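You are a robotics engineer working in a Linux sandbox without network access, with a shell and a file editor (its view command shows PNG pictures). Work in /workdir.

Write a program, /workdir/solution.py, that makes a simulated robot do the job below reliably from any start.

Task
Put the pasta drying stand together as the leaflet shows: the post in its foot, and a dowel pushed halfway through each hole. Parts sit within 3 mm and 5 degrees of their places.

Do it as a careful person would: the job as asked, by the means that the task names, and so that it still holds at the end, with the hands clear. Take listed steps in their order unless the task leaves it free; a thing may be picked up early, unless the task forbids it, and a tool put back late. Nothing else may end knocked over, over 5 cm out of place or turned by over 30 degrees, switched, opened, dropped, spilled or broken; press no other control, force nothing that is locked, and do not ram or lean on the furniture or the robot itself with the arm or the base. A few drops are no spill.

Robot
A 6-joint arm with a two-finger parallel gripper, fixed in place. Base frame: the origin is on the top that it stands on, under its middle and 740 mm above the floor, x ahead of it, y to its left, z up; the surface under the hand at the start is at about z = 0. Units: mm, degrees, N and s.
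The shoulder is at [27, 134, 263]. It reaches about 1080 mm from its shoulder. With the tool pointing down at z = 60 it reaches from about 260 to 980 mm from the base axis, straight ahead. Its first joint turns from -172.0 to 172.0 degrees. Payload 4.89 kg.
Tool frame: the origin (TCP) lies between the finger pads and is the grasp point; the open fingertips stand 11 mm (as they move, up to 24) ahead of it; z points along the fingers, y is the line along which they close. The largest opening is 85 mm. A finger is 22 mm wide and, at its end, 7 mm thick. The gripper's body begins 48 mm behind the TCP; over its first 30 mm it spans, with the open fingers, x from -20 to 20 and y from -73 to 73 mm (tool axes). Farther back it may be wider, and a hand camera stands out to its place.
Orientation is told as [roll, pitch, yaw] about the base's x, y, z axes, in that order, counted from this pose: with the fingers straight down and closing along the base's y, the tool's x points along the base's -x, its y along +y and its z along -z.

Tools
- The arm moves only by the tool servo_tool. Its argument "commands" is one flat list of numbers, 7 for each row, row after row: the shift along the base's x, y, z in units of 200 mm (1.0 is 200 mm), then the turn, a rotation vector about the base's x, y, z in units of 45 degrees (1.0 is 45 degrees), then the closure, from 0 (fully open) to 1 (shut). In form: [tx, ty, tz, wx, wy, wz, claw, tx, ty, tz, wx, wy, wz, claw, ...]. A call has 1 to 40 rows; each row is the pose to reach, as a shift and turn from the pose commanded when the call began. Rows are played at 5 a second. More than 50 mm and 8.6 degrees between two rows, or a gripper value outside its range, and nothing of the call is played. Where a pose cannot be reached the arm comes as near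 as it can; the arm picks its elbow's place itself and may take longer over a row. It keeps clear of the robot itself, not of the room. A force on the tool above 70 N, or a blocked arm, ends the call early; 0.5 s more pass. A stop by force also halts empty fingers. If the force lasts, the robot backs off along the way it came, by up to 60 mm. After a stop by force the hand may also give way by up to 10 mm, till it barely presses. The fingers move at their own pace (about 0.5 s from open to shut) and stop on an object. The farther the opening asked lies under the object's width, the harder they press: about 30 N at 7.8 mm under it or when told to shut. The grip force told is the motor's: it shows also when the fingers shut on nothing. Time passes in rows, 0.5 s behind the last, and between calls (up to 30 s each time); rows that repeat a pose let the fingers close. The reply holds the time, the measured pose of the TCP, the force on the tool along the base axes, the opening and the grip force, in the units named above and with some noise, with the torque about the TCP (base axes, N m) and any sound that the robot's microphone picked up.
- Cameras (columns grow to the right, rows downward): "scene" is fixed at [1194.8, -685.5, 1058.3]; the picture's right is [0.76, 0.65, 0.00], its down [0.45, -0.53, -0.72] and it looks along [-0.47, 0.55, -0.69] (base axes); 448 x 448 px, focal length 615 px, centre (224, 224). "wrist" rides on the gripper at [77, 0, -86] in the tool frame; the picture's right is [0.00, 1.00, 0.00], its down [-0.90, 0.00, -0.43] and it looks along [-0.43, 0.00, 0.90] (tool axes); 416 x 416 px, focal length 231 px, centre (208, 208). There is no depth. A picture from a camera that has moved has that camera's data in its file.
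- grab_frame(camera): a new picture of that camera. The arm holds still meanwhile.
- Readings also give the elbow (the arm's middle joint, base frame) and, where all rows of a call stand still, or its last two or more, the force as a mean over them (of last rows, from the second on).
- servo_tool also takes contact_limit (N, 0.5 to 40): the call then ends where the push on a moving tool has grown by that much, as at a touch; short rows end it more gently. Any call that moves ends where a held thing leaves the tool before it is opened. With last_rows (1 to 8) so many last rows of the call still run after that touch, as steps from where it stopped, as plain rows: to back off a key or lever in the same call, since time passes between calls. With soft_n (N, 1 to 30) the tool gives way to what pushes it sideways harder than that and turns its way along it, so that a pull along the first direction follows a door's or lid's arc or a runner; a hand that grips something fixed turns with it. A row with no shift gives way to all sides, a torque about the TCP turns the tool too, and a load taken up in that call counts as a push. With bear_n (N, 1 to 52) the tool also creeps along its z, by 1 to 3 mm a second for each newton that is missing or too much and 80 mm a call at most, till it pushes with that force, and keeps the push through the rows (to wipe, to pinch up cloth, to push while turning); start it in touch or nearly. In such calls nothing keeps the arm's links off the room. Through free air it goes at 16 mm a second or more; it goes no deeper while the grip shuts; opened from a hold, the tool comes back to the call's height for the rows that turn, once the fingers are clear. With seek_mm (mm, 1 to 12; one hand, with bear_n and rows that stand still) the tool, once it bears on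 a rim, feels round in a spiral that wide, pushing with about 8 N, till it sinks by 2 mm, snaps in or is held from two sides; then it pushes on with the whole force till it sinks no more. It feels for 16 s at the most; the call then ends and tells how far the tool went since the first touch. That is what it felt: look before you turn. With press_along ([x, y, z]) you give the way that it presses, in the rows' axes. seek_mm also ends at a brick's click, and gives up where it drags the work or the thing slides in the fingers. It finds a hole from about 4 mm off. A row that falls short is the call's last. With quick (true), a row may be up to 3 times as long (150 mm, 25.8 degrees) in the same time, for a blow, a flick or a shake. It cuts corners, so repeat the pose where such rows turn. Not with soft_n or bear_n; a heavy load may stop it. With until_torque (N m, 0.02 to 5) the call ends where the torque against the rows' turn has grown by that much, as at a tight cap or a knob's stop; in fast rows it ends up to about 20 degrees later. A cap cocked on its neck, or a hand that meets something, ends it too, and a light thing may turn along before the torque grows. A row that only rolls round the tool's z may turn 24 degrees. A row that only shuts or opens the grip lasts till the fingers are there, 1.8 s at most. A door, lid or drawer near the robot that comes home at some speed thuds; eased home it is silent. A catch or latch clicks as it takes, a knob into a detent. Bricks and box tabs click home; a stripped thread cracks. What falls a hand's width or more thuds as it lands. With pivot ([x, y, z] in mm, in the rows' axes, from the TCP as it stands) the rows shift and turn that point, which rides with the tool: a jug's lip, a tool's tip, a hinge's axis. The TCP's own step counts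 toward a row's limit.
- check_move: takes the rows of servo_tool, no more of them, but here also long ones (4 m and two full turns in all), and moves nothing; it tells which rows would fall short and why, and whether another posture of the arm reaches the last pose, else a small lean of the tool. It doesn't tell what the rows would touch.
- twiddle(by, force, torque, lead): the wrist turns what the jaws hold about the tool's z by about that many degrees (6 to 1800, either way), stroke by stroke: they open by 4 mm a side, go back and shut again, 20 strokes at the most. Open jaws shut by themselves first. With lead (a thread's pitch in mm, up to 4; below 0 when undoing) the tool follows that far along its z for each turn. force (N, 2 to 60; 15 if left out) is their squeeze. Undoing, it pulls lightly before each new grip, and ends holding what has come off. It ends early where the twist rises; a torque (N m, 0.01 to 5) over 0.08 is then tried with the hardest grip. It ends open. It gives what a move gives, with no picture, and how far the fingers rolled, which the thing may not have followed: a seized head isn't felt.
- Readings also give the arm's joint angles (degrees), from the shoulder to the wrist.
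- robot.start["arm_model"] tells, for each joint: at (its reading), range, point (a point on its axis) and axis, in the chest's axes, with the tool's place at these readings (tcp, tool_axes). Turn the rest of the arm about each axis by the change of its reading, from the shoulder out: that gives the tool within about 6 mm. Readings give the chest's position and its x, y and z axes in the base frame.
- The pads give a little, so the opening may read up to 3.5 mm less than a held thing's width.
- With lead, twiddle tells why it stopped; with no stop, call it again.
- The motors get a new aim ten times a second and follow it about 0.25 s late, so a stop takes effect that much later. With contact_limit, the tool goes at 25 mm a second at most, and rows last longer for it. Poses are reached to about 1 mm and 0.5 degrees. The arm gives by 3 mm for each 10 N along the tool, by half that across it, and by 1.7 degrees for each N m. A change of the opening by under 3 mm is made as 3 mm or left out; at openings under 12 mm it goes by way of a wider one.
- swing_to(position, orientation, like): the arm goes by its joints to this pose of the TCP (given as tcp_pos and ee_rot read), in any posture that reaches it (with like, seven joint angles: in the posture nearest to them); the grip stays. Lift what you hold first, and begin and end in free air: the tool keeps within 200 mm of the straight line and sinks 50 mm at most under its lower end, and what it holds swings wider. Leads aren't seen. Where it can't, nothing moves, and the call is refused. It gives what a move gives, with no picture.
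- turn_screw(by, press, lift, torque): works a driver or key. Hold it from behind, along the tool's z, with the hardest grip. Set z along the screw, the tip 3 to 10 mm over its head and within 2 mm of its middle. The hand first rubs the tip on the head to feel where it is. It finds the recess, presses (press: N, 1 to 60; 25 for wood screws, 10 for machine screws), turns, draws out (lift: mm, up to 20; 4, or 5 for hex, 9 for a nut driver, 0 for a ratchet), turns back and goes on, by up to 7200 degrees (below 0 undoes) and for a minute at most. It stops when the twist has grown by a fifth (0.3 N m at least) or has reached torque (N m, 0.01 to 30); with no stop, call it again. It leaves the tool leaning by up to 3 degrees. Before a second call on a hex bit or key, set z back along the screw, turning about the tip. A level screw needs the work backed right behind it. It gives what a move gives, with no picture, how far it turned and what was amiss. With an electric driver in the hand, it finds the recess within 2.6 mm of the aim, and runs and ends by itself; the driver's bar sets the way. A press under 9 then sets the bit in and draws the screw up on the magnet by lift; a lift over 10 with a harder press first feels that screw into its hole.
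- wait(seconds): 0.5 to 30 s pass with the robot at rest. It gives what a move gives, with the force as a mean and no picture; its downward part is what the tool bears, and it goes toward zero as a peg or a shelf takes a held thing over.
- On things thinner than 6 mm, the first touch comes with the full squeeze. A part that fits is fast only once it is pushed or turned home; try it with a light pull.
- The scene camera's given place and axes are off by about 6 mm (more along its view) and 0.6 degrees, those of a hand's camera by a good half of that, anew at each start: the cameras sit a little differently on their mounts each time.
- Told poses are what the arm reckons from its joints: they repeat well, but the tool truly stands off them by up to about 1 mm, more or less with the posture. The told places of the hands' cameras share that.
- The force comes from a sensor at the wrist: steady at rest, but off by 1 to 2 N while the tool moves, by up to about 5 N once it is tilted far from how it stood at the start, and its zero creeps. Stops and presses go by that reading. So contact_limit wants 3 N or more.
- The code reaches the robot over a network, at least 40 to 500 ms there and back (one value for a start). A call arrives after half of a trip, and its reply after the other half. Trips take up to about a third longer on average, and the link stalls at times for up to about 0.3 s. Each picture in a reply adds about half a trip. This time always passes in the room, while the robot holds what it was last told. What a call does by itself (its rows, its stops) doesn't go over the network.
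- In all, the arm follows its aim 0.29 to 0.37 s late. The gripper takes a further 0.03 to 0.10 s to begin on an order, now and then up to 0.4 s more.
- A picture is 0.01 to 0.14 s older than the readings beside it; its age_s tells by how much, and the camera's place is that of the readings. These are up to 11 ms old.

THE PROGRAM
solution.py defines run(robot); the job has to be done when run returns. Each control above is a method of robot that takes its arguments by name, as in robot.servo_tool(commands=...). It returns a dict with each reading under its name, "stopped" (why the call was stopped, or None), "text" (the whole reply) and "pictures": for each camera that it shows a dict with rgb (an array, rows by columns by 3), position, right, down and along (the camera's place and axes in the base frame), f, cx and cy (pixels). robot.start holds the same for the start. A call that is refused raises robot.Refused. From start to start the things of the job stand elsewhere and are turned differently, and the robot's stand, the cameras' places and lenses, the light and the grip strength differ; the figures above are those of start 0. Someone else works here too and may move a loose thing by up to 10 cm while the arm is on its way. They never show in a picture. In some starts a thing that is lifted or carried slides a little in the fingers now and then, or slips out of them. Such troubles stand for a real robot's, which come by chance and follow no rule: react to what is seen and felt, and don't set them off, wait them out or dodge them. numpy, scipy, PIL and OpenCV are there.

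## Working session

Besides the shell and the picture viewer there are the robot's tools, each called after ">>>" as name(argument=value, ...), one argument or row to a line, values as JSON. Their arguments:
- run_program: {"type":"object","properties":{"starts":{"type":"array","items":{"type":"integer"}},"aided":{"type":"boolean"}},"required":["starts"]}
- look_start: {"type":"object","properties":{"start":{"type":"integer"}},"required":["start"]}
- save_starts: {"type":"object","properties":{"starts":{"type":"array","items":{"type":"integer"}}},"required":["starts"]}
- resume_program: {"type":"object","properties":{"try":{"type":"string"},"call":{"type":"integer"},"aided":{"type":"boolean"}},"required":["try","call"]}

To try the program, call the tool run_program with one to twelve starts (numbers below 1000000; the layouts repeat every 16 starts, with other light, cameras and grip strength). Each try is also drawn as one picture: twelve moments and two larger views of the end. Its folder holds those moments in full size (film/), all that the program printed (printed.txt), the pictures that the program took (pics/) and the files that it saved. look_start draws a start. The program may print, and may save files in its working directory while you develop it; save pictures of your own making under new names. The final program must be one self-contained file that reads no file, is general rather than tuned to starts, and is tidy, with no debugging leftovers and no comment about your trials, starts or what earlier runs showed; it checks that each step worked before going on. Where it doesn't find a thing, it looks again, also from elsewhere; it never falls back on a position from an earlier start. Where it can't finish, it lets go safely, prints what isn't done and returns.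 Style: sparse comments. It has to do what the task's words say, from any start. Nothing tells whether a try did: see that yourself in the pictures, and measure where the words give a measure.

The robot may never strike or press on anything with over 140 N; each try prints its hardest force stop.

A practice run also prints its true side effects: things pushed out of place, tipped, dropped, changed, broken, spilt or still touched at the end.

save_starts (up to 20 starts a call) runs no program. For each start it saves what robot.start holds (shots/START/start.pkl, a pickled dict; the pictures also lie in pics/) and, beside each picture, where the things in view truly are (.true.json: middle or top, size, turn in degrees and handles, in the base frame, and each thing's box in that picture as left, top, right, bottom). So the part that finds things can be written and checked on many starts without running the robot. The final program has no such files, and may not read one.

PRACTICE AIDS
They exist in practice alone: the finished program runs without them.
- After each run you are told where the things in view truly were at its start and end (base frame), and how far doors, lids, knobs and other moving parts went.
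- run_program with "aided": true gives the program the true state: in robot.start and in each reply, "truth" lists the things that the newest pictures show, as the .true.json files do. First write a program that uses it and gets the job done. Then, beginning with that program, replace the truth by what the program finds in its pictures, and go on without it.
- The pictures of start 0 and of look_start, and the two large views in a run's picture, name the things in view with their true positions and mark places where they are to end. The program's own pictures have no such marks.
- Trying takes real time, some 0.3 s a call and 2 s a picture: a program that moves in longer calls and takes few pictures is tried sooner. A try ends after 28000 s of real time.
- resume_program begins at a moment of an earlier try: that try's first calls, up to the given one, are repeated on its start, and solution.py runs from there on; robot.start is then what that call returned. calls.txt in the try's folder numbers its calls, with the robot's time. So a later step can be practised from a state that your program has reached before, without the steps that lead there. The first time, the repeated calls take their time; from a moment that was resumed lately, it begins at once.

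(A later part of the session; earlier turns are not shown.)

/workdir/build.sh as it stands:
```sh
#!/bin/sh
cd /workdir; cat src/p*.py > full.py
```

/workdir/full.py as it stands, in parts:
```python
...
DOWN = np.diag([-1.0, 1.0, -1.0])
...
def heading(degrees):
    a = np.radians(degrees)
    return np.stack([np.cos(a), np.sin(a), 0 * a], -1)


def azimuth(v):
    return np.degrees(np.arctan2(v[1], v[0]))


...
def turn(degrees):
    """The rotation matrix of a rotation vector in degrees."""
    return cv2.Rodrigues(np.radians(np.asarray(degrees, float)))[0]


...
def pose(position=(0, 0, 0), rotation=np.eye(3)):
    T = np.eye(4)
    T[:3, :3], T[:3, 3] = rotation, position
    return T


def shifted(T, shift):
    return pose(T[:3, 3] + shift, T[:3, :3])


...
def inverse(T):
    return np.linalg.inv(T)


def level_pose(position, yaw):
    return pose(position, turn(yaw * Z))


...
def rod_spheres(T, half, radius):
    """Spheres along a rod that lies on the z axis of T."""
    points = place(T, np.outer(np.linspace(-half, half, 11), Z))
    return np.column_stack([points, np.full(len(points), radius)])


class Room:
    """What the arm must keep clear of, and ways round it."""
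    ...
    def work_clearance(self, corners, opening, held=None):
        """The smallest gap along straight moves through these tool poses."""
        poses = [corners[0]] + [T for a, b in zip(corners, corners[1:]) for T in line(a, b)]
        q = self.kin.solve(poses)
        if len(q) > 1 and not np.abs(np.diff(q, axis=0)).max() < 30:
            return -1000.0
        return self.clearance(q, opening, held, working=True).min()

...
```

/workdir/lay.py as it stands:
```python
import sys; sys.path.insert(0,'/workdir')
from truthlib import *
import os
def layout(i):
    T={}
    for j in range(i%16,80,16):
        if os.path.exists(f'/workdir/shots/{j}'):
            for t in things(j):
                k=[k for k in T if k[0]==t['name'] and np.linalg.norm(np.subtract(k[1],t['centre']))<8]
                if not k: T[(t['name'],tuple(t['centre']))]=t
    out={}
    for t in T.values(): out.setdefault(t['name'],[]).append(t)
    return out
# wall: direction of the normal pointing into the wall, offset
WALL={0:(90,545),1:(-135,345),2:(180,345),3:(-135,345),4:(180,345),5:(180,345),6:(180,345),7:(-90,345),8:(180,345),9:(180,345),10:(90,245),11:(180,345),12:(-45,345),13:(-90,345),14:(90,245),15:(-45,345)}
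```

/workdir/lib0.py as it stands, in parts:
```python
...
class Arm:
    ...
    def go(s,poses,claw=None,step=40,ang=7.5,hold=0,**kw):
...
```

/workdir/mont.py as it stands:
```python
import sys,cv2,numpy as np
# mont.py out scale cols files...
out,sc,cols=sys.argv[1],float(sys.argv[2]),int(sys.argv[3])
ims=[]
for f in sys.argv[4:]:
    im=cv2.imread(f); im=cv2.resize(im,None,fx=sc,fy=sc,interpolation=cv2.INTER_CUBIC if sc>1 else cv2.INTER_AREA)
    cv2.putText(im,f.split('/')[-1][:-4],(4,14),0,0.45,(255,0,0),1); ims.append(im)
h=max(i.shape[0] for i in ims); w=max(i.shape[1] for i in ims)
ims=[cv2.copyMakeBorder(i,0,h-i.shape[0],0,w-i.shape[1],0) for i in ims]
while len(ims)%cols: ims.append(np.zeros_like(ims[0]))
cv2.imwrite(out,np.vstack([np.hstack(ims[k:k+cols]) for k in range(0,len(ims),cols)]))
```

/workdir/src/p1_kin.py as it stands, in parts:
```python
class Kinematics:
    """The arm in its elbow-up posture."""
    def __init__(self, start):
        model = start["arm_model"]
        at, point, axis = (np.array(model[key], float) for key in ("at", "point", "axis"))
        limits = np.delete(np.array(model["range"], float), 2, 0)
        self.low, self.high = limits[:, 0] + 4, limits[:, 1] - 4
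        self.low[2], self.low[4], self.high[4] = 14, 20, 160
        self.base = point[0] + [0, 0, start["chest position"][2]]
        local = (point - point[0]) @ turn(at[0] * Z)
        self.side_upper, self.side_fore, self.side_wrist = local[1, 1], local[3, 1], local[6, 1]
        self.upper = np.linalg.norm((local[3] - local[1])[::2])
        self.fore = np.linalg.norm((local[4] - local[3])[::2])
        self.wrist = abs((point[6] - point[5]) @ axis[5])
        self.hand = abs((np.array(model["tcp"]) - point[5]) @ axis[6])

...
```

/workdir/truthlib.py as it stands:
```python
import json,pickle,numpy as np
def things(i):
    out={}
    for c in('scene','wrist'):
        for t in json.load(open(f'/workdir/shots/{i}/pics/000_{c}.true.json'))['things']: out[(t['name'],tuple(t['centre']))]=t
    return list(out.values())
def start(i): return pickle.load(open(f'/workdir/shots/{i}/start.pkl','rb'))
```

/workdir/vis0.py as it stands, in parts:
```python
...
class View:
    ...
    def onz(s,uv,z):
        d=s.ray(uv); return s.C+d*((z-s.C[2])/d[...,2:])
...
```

View /workdir/view/a.png

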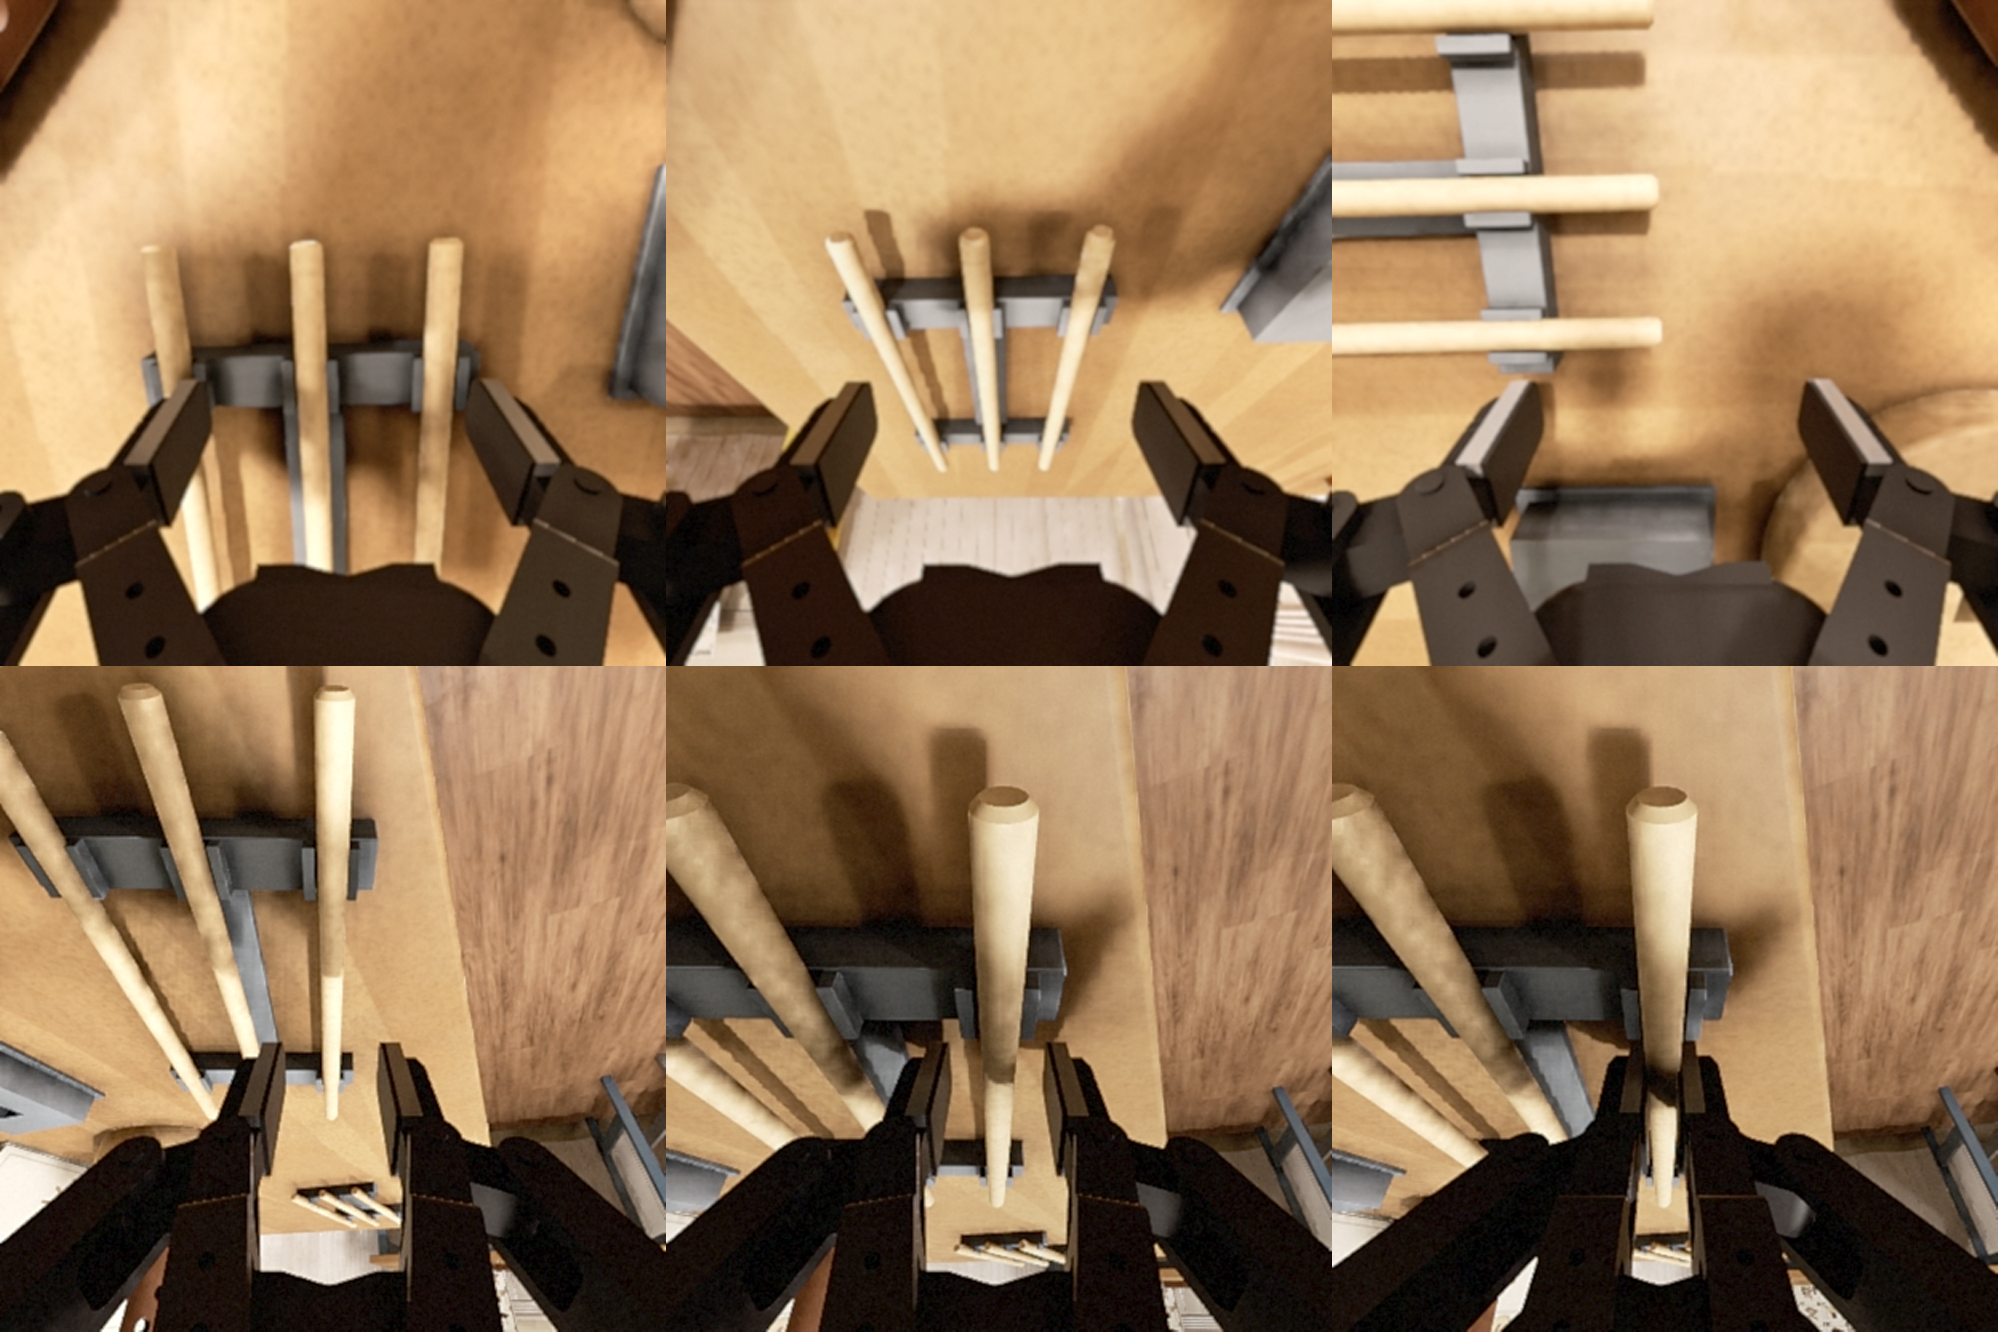

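```bash
cd /workdir; sed -i 's/limits\[:, 0\] + 4, limits\[:, 1\] - 4/limits[:, 0] + 2, limits[:, 1] - 2/' src/p1_kin.py; ./build.sh; cat > feas.py <<'E'
from lay import *
from full import *
np.set_printoptions(precision=0,suppress=True,linewidth=220)
K=Kinematics(start(0))
GUESS={1:(309,-639,138),5:(-185,-800,92),6:(-190,-830,95),7:(750,-200,180),8:(-190,-830,85)}
def room(i):
    L=layout(i); r=Room(K)
    l=[*L['leaflet'][0]['centre'][:2],L['leaflet'][0]['yaw']] if 'leaflet' in L else GUESS[i]
    r.leaflet=level_pose([*l[:2],0],l[2])@pose((0,-96,0))
    a,o=WALL[i]; r.wall=level_pose(heading(a)*o,a-90)
    return L,r
def grip(point,az,lean,roll=0,ahead=15):
    R=turn(az*Z)@turn(roll*X)@turn(-lean*Y)@DOWN
    return pose(point-ahead*R[:,2],R)
def rodpose(c,az): return pose(c,turn(az*Z)@turn(90*Y))
if __name__=='__main__':
  for i in range(16):
    L,r=room(i); f=L['round foot'][0]; c=np.array([*f['centre'][:2],0.])
    print('L',i,'r',np.hypot(c[0]-60,c[1]).round())
    for lean,Lg,near in((25,178,48),(20,145,55),(12,105,70)):
        r.rods=[(c,c+275*Z,17)]
        out=[]
        for k in range(6):
            res=[]
            for h in(127,247):
              best='  -  '
              for roll in (0,12,-12,24,-24):
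                for az in (f['yaw']+30*k,f['yaw']+30*k+180):
                  u=heading(az)
                  T0=grip(c+h*Z-u*(Lg+70),az,lean,roll)
                  held=rod_spheres(inverse(T0)@rodpose(c+h*Z-u*200,az),130,5)
                  r0=r.work_clearance([T0,grip(c+h*Z-u*max(near,Lg-130),az,lean,roll)],10,held)
                  if r0>12 and best=='  -  ': best='%2d:%2d'%(abs(roll),r0)
              res.append(best)
            out.append('/'.join(res))
        r.rods=[]; o2=[]
        for d in L['dowel']:
            best='-'
            for roll in (0,8,-8,16,-16):
              for sg in(0,180):
                az=d['yaw']+sg; cc=np.array(d['centre'],float); T=grip(cc-(Lg-130)*heading(az),az,lean,roll)
                if r.work_clearance([shifted(T,70*Z),T],32)>12 and best=='-': best=str(abs(roll))
            o2.append(best)
        print('  ',lean,'  '.join(out),'   picks',*o2)
E
python3 feas.py
```

```text
L 0 r 563.0
   25  0:28/12:50  12:29/ 0:61   0:28/ 0:61   0:28/ 0:61   0:28/ 0:61   0:28/ 0:61    picks 0 0 0 0 0 0
   20  0:25/ 0:20   0:25/ 0:63   0:25/ 0:33   0:25/ 0:63   0:25/ 0:63   0:25/ 0:63    picks 0 0 0 0 0 0
   12  0:24/ 0:55   0:24/ 0:68   0:24/ 0:60   0:24/ 0:13   0:24/ 0:68   0:24/ 0:68    picks 0 0 0 0 0 0
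L 1 r 514.0
   25  0:28/ 0:61   0:28/ 0:61  12:29/ 0:58   0:28/ 0:44   0:28/ 0:61   0:28/ 0:61    picks 0 0 0 0 0 0
   20  0:25/ 0:63   0:25/ 0:63  12:26/ 0:63   0:25/ 0:63   0:14/ 0:38   0:25/ 0:63    picks 0 0 0 0 0 0
   12  0:24/ 0:68   0:24/ 0:68   0:24/ 0:68   0:19/ 0:68   0:24/ 0:61   0:24/ 0:15    picks 0 0 0 0 0 0
L 2 r 576.0
   25  0:28/ 0:61    -  /12:12   0:28/ 0:61   0:28/ 0:61   0:28/ 0:61   0:28/ 0:61    picks 0 0 0 8 0 0
   20  0:25/ 0:63   0:25/12:63   0:25/ 0:63   0:25/ 0:63   0:25/ 0:63   0:25/ 0:63    picks 0 0 0 8 0 0
   12  0:24/ 0:68   0:24/ 0:68   0:24/ 0:68   0:24/ 0:68   0:24/ 0:68   0:24/ 0:68    picks 0 0 0 0 0 0
L 3 r 754.0
   25  0:28/ 0:61   0:28/ 0:61   0:28/ 0:61   0:28/ 0:61   0:12/ 0:61  24:39/  -      picks 0 0 0 8 8 0
   20  0:25/ 0:63   0:25/ 0:63   0:25/ 0:63   0:25/ 0:63   0:25/ 0:61  12:26/24:65    picks 0 0 0 8 8 0
   12  0:24/ 0:68   0:24/ 0:68   0:24/ 0:68   0:24/ 0:68   0:24/ 0:61   0:24/ 0:68    picks 0 0 0 0 0 0
L 4 r 556.0
   25   -  / 0:18   0:28/12:61   0:28/ 0:61   0:28/ 0:61   0:28/ 0:12   0:28/ 0:61    picks 0 0 0 8 8 0
   20  0:21/ 0:21   0:25/ 0:63   0:25/ 0:63   0:25/ 0:63   0:25/ 0:63   0:25/ 0:45    picks 0 0 0 8 8 0
   12  0:24/ 0:24   0:24/ 0:68   0:24/ 0:68   0:24/ 0:68   0:24/ 0:68   0:24/ 0:45    picks 0 0 0 0 0 0
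L 5 r 585.0
   25  0:28/ 0:61   0:28/ 0:61   0:28/ 0:61  24:36/ 0:57  24:39/24:19   0:28/ 0:61    picks 0 0 0 8 8 0
   20  0:25/ 0:63   0:25/ 0:63   0:25/ 0:63   0:25/ 0:56   0:25/ 0:63   0:25/ 0:63    picks 0 0 0 8 8 0
   12  0:24/ 0:68   0:24/ 0:68   0:24/ 0:68   0:24/ 0:68   0:22/ 0:20   0:24/ 0:68    picks 0 0 0 0 0 0
L 6 r 589.0
   25  0:28/ 0:61    -  / 0:24   0:28/12:61   0:28/ 0:61   0:28/ 0:61   0:28/ 0:61    picks 0 0 0 8 0 0
   20  0:25/ 0:63   0:25/ 0:23   0:25/ 0:63   0:25/ 0:63   0:25/ 0:63   0:25/ 0:63    picks 0 0 0 0 0 0
   12  0:24/ 0:68   0:24/ 0:68   0:24/ 0:68   0:24/ 0:68   0:24/ 0:68   0:24/ 0:68    picks 0 0 0 0 0 0
L 7 r 495.0
   25  0:28/ 0:61   0:28/ 0:35  12:29/ 0:28   0:28/ 0:21   0:28/ 0:46   0:28/ 0:61    picks 0 0 0 0 0 0
   20  0:25/ 0:63   0:25/ 0:46  12:26/ 0:63   0:25/ 0:63   0:25/ 0:61   0:25/ 0:63    picks 0 0 0 0 0 0
   12  0:24/ 0:68   0:24/ 0:68   0:24/ 0:68   0:24/ 0:68   0:15/ 0:61   0:24/ 0:35    picks 0 0 0 0 0 0
L 8 r 556.0
   25   -  /24:31   0:28/12:57   0:28/ 0:59   0:28/ 0:61   0:28/ 0:61   0:28/ 0:43    picks 0 0 0 8 8 0
   20  0:25/ 0:26   0:25/ 0:44   0:25/ 0:56   0:25/ 0:63   0:25/ 0:63   0:25/ 0:41    picks 0 0 0 8 0 0
   12  0:24/ 0:23   0:24/ 0:40   0:24/ 0:54   0:24/ 0:68   0:24/ 0:60   0:24/ 0:38    picks 0 0 0 8 0 0
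L 9 r 537.0
   25 12:29/ 0:61   0:28/12:23   0:28/ 0:61   0:28/ 0:61   0:28/ 0:61   0:28/ 0:61    picks 0 0 0 0 0 8
   20  0:25/ 0:63   0:25/ 0:63   0:25/ 0:63   0:25/ 0:63   0:25/ 0:63   0:25/ 0:63    picks 0 0 0 0 0 8
   12  0:24/ 0:68   0:24/ 0:68   0:24/ 0:68   0:24/ 0:68   0:24/ 0:68   0:24/ 0:68    picks 0 0 0 0 8 -
L 10 r 489.0
   25  0:28/ 0:61   0:28/ 0:61  12:29/12:57   0:28/ 0:35   0:28/ 0:40   0:28/ 0:61    picks 0 0 0 0 0 0
   20  0:25/ 0:63   0:25/ 0:63  12:26/12:63   0:25/ 0:47   0:25/ 0:37   0:25/ 0:63    picks 0 0 0 0 0 0
   12  0:24/ 0:68   0:24/ 0:68   0:14/12:69   0:24/ 0:58   0:24/ 0:33   0:24/ 0:68    picks 0 0 0 0 0 0
L 11 r 541.0
   25  0:28/24:25   0:28/ 0:48   0:28/ 0:61   0:28/ 0:61   0:28/ 0:61   0:28/ 0:41    picks 0 0 0 0 0 8
   20  0:25/ 0:26   0:25/ 0:44   0:25/ 0:60   0:25/ 0:63   0:25/ 0:63   0:25/ 0:39    picks 0 0 0 0 0 8
   12  0:24/ 0:25   0:24/ 0:42   0:24/ 0:59   0:24/ 0:68   0:24/ 0:60   0:24/ 0:36    picks 0 0 0 0 0 0
L 12 r 540.0
   25  0:28/  -     0:28/ 0:33   0:28/ 0:40   0:17/ 0:38   0:28/ 0:61   0:28/24:62    picks 0 0 0 0 0 0
   20  0:25/ 0:63   0:25/ 0:31   0:25/ 0:45   0:25/ 0:63   0:25/ 0:63   0:25/ 0:63    picks 0 0 0 0 0 0
   12  0:24/ 0:68   0:24/ 0:38   0:24/ 0:45   0:24/ 0:68   0:24/ 0:68   0:24/ 0:68    picks 0 0 0 0 0 0
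L 13 r 530.0
   25  0:28/ 0:34   0:28/ 0:61   0:28/ 0:61   0:28/ 0:61   0:28/ 0:61   0:28/12:41    picks 0 0 0 0 0 0
   20  0:25/ 0:63   0:25/ 0:63   0:25/ 0:63   0:25/ 0:63   0:25/ 0:63   0:25/12:49    picks 0 0 0 0 0 0
   12  0:24/ 0:68   0:24/ 0:68   0:24/ 0:68   0:24/ 0:68   0:24/ 0:68   0:24/ 0:40    picks 0 0 0 0 0 0
L 14 r 558.0
   25 12:29/  -     0:28/ 0:51   0:28/ 0:54   0:28/ 0:52   0:28/ 0:45   0:15/24:15    picks 0 0 0 16 - -
   20  0:25/  -     0:25/ 0:50   0:25/ 0:53   0:25/ 0:51   0:25/ 0:45   0:25/24:36    picks 0 0 0 - - -
   12  0:24/ 0:20   0:24/ 0:48   0:24/ 0:51   0:24/ 0:49   0:24/ 0:44   0:24/12:24    picks 0 0 0 - - -
L 15 r 527.0
   25  0:28/ 0:61   0:28/ 0:61   0:28/ 0:61   0:28/  -     0:28/ 0:34   0:28/ 0:18    picks 0 0 0 0 0 0
   20  0:25/ 0:63   0:25/ 0:63   0:25/ 0:63   0:25/ 0:63   0:25/ 0:32   0:25/ 0:53    picks 0 0 0 0 0 0
   12  0:24/ 0:68   0:24/ 0:68   0:24/ 0:68   0:24/ 0:68   0:24/ 0:29   0:20/ 0:62    picks 0 0 0 0 0 0
```

```bash
cd /workdir; cat > solution.py <<'E'
import sys; sys.path.insert(0,'/workdir')
from lib0 import *
def run(robot):
    a=Arm(robot); f=open('out.txt','w')
    a.go([(a.p+[-100,0,280],a.R)])
    p0=a.p.copy()-[60,0,0]; R=a.R
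    for d in range(10,100,10):
        Q=Rot.from_euler('z',-d,degrees=True).as_matrix()
        r=a.go([(Q@p0+[60,0,0],R)]); g=robot.grab_frame(camera='scene')
        print(r['joint angles'],r['stopped'],[(t['centre'],t['yaw'],t['tilt']) for t in g['truth'] if t['name']=='leaflet'],file=f,flush=True)
E
```

```text
(no output)
```

>>> run_program(
  starts=[14],
  aided=true,
)

```text
start 14: the program ran to its end; ended at 16 s after 19 calls; force stops 0; side effects: none; picture: runs/012_start14/film.png
truly, at the start (base frame, mm): round foot middle [533.0, -296.0, 14.0], turned -22.0 degrees; drilled post middle [780.0, -345.0, 17.0], turned 71.0 degrees; dowel middle [271.0, -396.0, 21.0], turned 3.0 degrees; dowel middle [269.0, -349.0, 21.0], turned 3.0 degrees; dowel middle [267.0, -304.0, 21.0], turned 3.0 degrees; dowel middle [827.0, -277.0, 21.0], turned 2.0 degrees; dowel middle [825.0, -230.0, 21.0], turned 2.0 degrees; dowel middle [824.0, -185.0, 21.0], turned 2.0 degrees; orzo jar middle [930.0, 195.0, 63.0], turned 10.0 degrees; post block middle [740.0, -95.0, 13.0], turned 0.0 degrees; durum flour bag middle [1070.0, 185.0, 90.0], turned -8.0 degrees; dowel rest middle [825.0, -231.0, 11.0], turned 2.0 degrees; leaflet middle [418.0, 11.0, 133.0], turned -6.0 degrees
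truly, at the end (base frame, mm): round foot middle [533.0, -296.0, 14.0], turned -22.0 degrees; drilled post middle [780.0, -345.0, 17.0], turned 71.0 degrees; dowel middle [271.0, -396.0, 21.0], turned 3.0 degrees; dowel middle [269.0, -349.0, 21.0], turned 3.0 degrees; dowel middle [267.0, -304.0, 21.0], turned 3.0 degrees; dowel middle [827.0, -277.0, 21.0], turned 2.0 degrees; dowel middle [825.0, -230.0, 21.0], turned 2.0 degrees; dowel middle [824.0, -185.0, 21.0], turned 2.0 degrees
```

```bash
cd /workdir; cat runs/012_start14/out.txt
```

```text
[-14.2, 13.6, 0.0, 76.2, 89.8, 89.8, -14.2] None [([418.0, 11.0, 133.0], -6.0, 0)]
[-24.3, 13.6, 0.0, 76.2, 89.8, 89.8, -24.3] None [([418.0, 11.0, 133.0], -6.0, 0)]
[-34.2, 13.6, 0.0, 76.2, 89.8, 89.8, -34.2] None []
[-44.3, 13.6, 0.0, 76.2, 89.8, 89.8, -44.3] None []
[-54.3, 13.7, 0.0, 76.0, 89.7, 89.8, -54.3] None []
[-64.2, 13.7, 0.0, 76.1, 89.7, 89.8, -64.2] None []
[-74.0, 13.6, 0.0, 76.1, 89.8, 90.0, -74.1] None []
[-84.1, 13.6, 0.0, 76.2, 89.8, 89.8, -84.1] None []
[-94.2, 13.6, 0.0, 76.2, 89.8, 90.0, -94.2] None []
```

View /workdir/runs/012_start14/film.png

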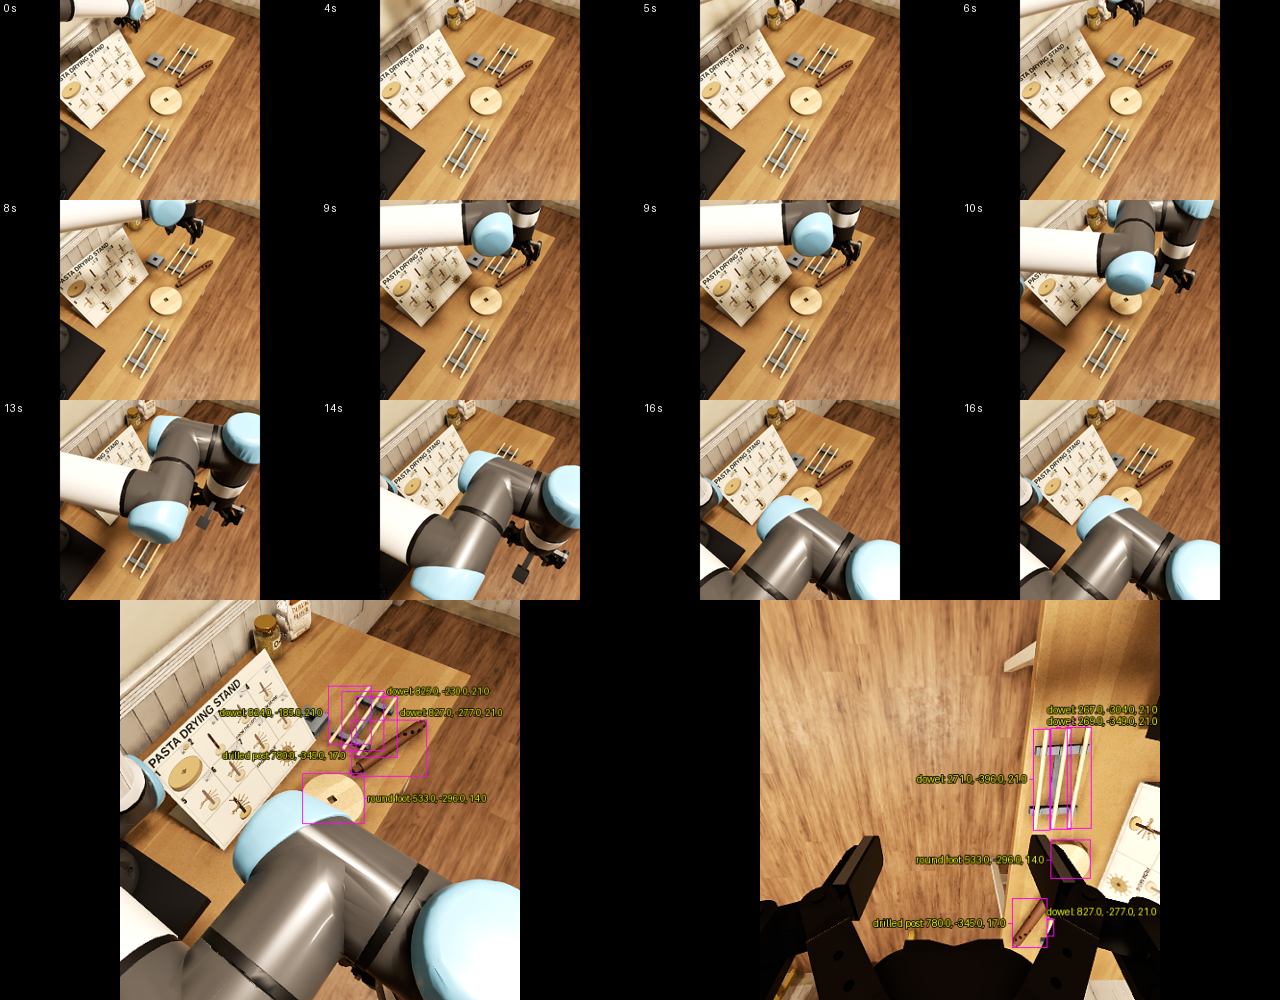

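```bash
cd /workdir; ls runs/012_start14/pics | head -30; python3 mont.py view/a.png 1.3 3 runs/012_start14/pics/00[0-9]_scene.png
```

```text
000_scene.json
000_scene.png
000_wrist.json
000_wrist.png
003_scene.json
003_scene.png
005_scene.json
005_scene.png
007_scene.json
007_scene.png
009_scene.json
009_scene.png
011_scene.json
011_scene.png
013_scene.json
013_scene.png
015_scene.json
015_scene.png
017_scene.json
017_scene.png
019_scene.json
019_scene.png
```

View /workdir/view/a.png

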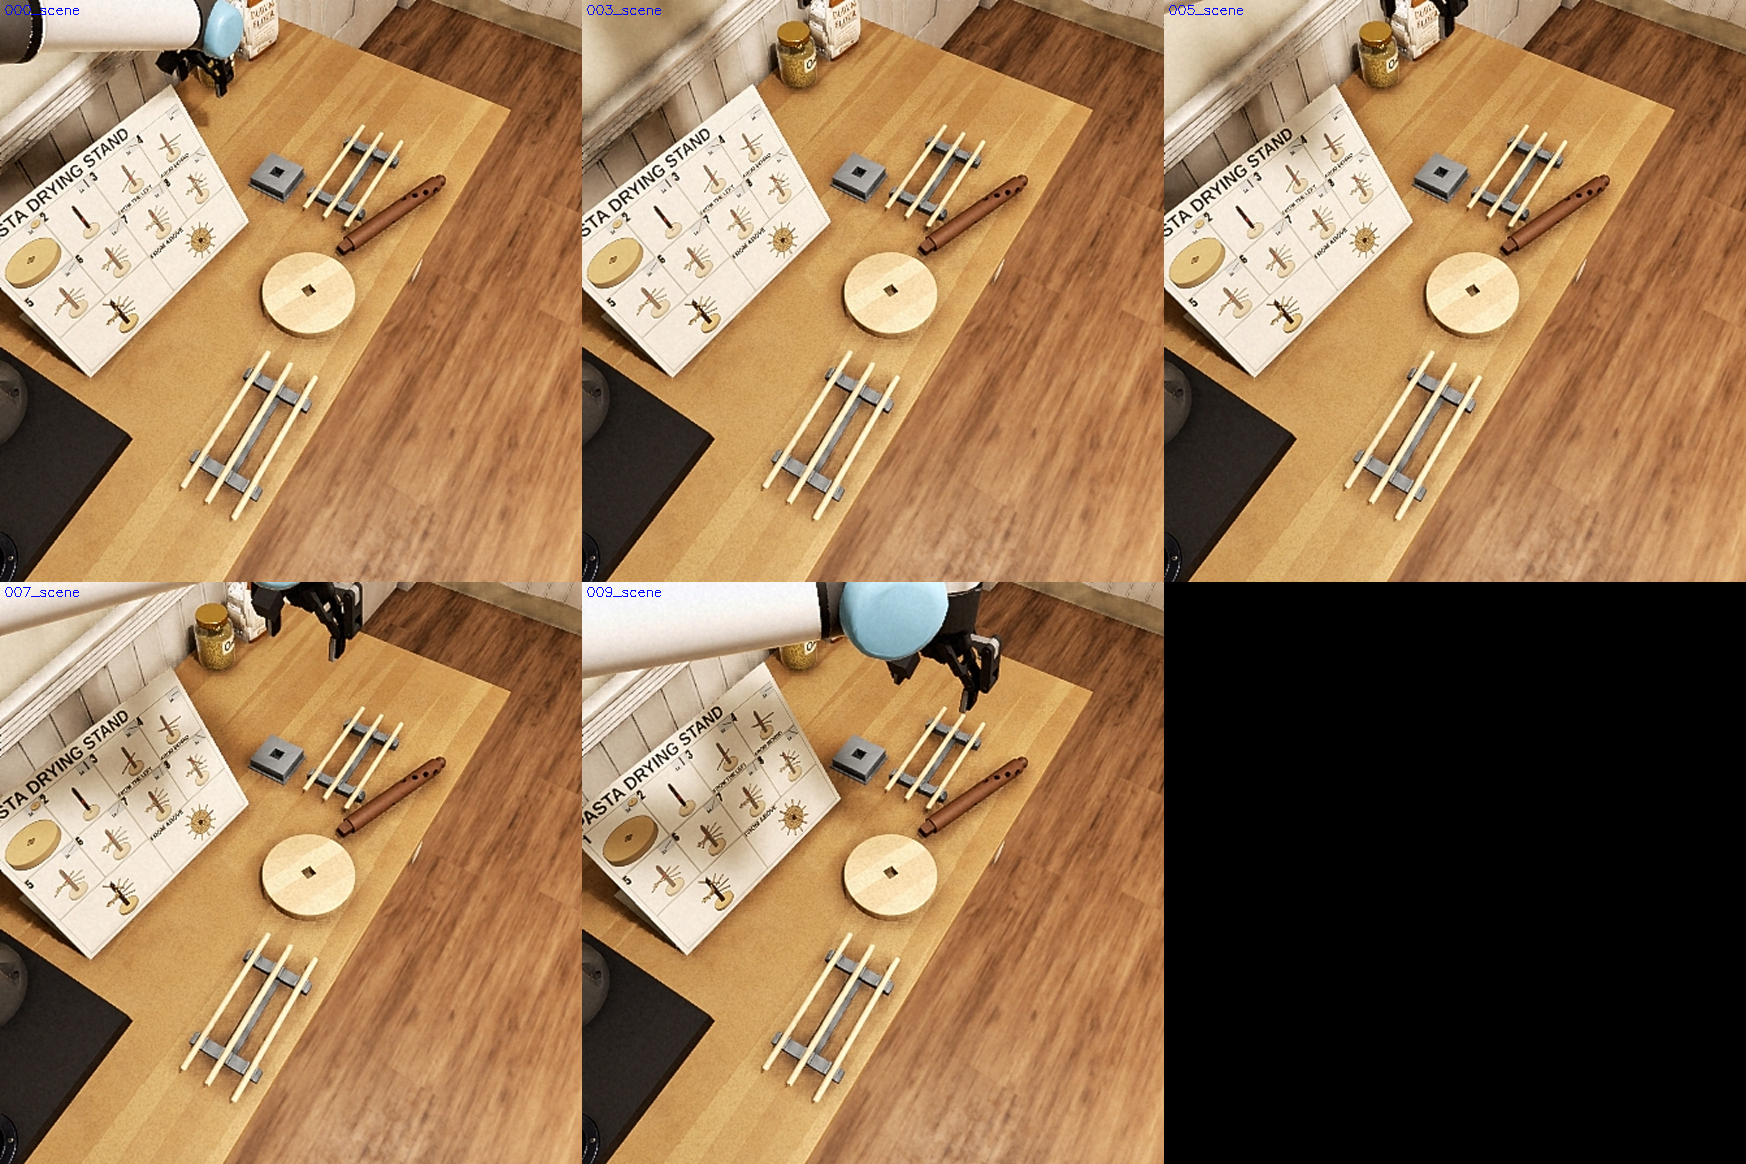

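```bash
cd /workdir; python3 - <<'E'
import sys; sys.path.insert(0,'/workdir')
from lay import *
from full import *
from vis0 import View
v=View(start(14)['pictures']['scene'])
a=cv2.imread('runs/012_start14/pics/003_scene.png',0).astype(np.float32)
for n in ('009','011','019'):
    b=cv2.imread('runs/012_start14/pics/%s_scene.png'%n,0).astype(np.float32)
    for c in ((68,280),(90,247),(170,160)):
        t=a[c[1]-12:c[1]+12,c[0]-12:c[0]+12]; r=cv2.matchTemplate(b[c[1]-40:c[1]+40,c[0]-40:c[0]+40],t,cv2.TM_CCOEFF_NORMED); _,m,_,l=cv2.minMaxLoc(r)
        d=np.array(l)-28; print(n,c,round(m,2),d,(v.onz(np.array(c)+d,0)-v.onz(c,0)).round())
E
```

```text
009 (68, 280) 0.96 [11 -4] [ 21. -15.   0.]
009 (90, 247) 0.84 [10 -3] [ 19. -15.   0.]
009 (170, 160) 0.78 [ 8 -3] [ 20. -12.  -0.]
011 (68, 280) 0.93 [23 -6] [ 39. -35.   0.]
011 (90, 247) 0.9 [21 -6] [ 39. -32.   0.]
011 (170, 160) 0.76 [16 -6] [ 39. -25.  -0.]
019 (68, 280) 0.69 [-23  10] [-46.  28.   0.]
019 (90, 247) 0.8 [  7 -20] [51. 21.  0.]
019 (170, 160) 0.65 [ 27 -16] [ 84. -31.  -0.]
```

```bash
cd /workdir; python3 mont.py view/a.png 1.3 3 runs/012_start14/pics/003_scene.png runs/012_start14/pics/01[13579]_scene.png
```

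```text
(no output)
```

View /workdir/view/a.png

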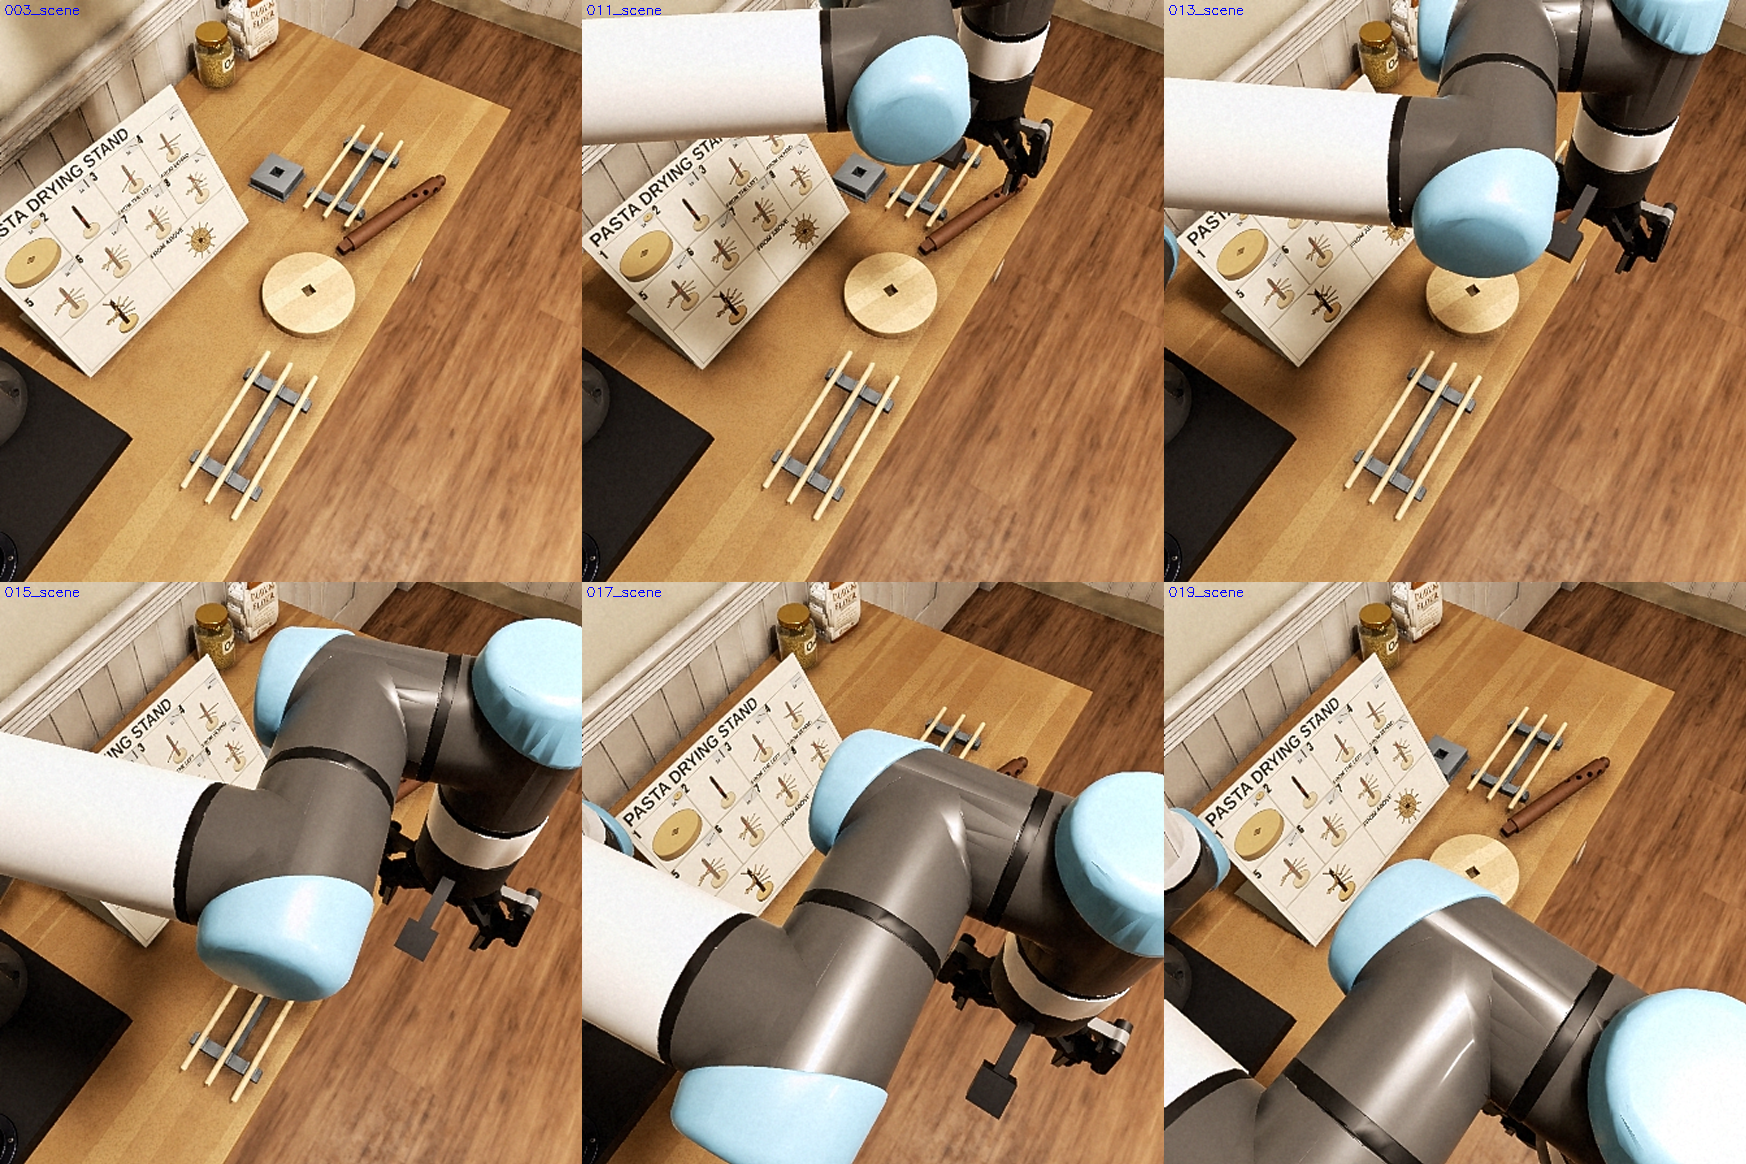

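```bash
cd /workdir; python3 - <<'E'
import sys; sys.path.insert(0,'/workdir')
from lay import *
from full import *
from vis0 import View
v=View(start(14)['pictures']['scene'])
a=v.onz(np.array([[248,221],[91,376]])/1.3,0); b=v.onz(np.array([[1450-1164,787-582],[1315-1164,945-582]])/1.3,0)
print(a.round(),b.round(),(b-a).mean(0).round(), azimuth(a[0]-a[1]),azimuth(b[0]-b[1]))
E
cat runs/012_start14/printed.txt; ls runs/012_start14
```

```text
[[617. -97.   0.]
 [197. -53.   0.]] [[ 692. -140.    0.]
 [ 271. -126.    0.]] [ 75. -58.   0.] -5.944334795929828 -1.9305984927954196
calls.txt
film
film.png
out.txt
pics
printed.txt
solution.py
```

```bash
cd /workdir; python3 - <<'E'
import pickle,cv2,numpy as np
B=pickle.load(open('runs/010_start1/log.pkl','rb')); A=pickle.load(open('runs/006_start1/log.pkl','rb'))
print(len(B),len(A))
sel=[A[6],A[7],A[8],A[9],A[10],B[1],B[2],B[3],B[13],B[14],B[15],B[16]]
ims=[]
for l in sel:
    print(l[0],l[1]['tcp_pos'],l[1]['ee_rot'])
    ims.append(cv2.resize((255*(l[2]['rgb'][300:390,175:235,::-1]/255.)**.6).astype(np.uint8),None,fx=5.5,fy=5.5,interpolation=cv2.INTER_CUBIC))
cv2.imwrite('view/a.png',np.vstack([np.hstack(ims[:6]),np.hstack(ims[6:])]))
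ims=[(255*(l[2]['rgb'][:,:,::-1]/255.)**.7).astype(np.uint8) for l in (A[0],A[1],A[2],A[7],B[1],B[13])]
cv2.imwrite('view/b.png',cv2.resize(np.vstack([np.hstack(ims[:3]),np.hstack(ims[3:])]),None,fx=1.4,fy=1.4,interpolation=cv2.INTER_CUBIC))
E
```

```text
24 11
lift [410.1, -10.9, 140.8] [0.0, -24.9, -65.9]
far [484.3, -150.9, 137.3] [0.3, -24.8, -111.1]
below [466.6, -197.2, 124.8] [0.3, -24.8, -111.1]
near [466.5, -197.2, 136.9] [0.3, -24.8, -111.1]
near [463.5, -206.7, 136.8] [0.3, -24.8, -111.1]
p [513.2, -225.1, 145.7] [0.0, -23.0, -125.8]
p [523.4, -211.3, 132.6] [0.2, -26.5, -126.0]
p [513.5, -224.7, 138.6] [0.1, -24.7, -125.9]
p [574.3, -308.3, 266.3] [0.0, -23.0, -155.0]
p [590.1, -301.6, 253.4] [-0.3, -26.4, -154.9]
p [574.7, -308.9, 259.1] [0.1, -25.1, -155.0]
p [590.3, -301.4, 253.3] [0.1, -26.4, -155.0]
```

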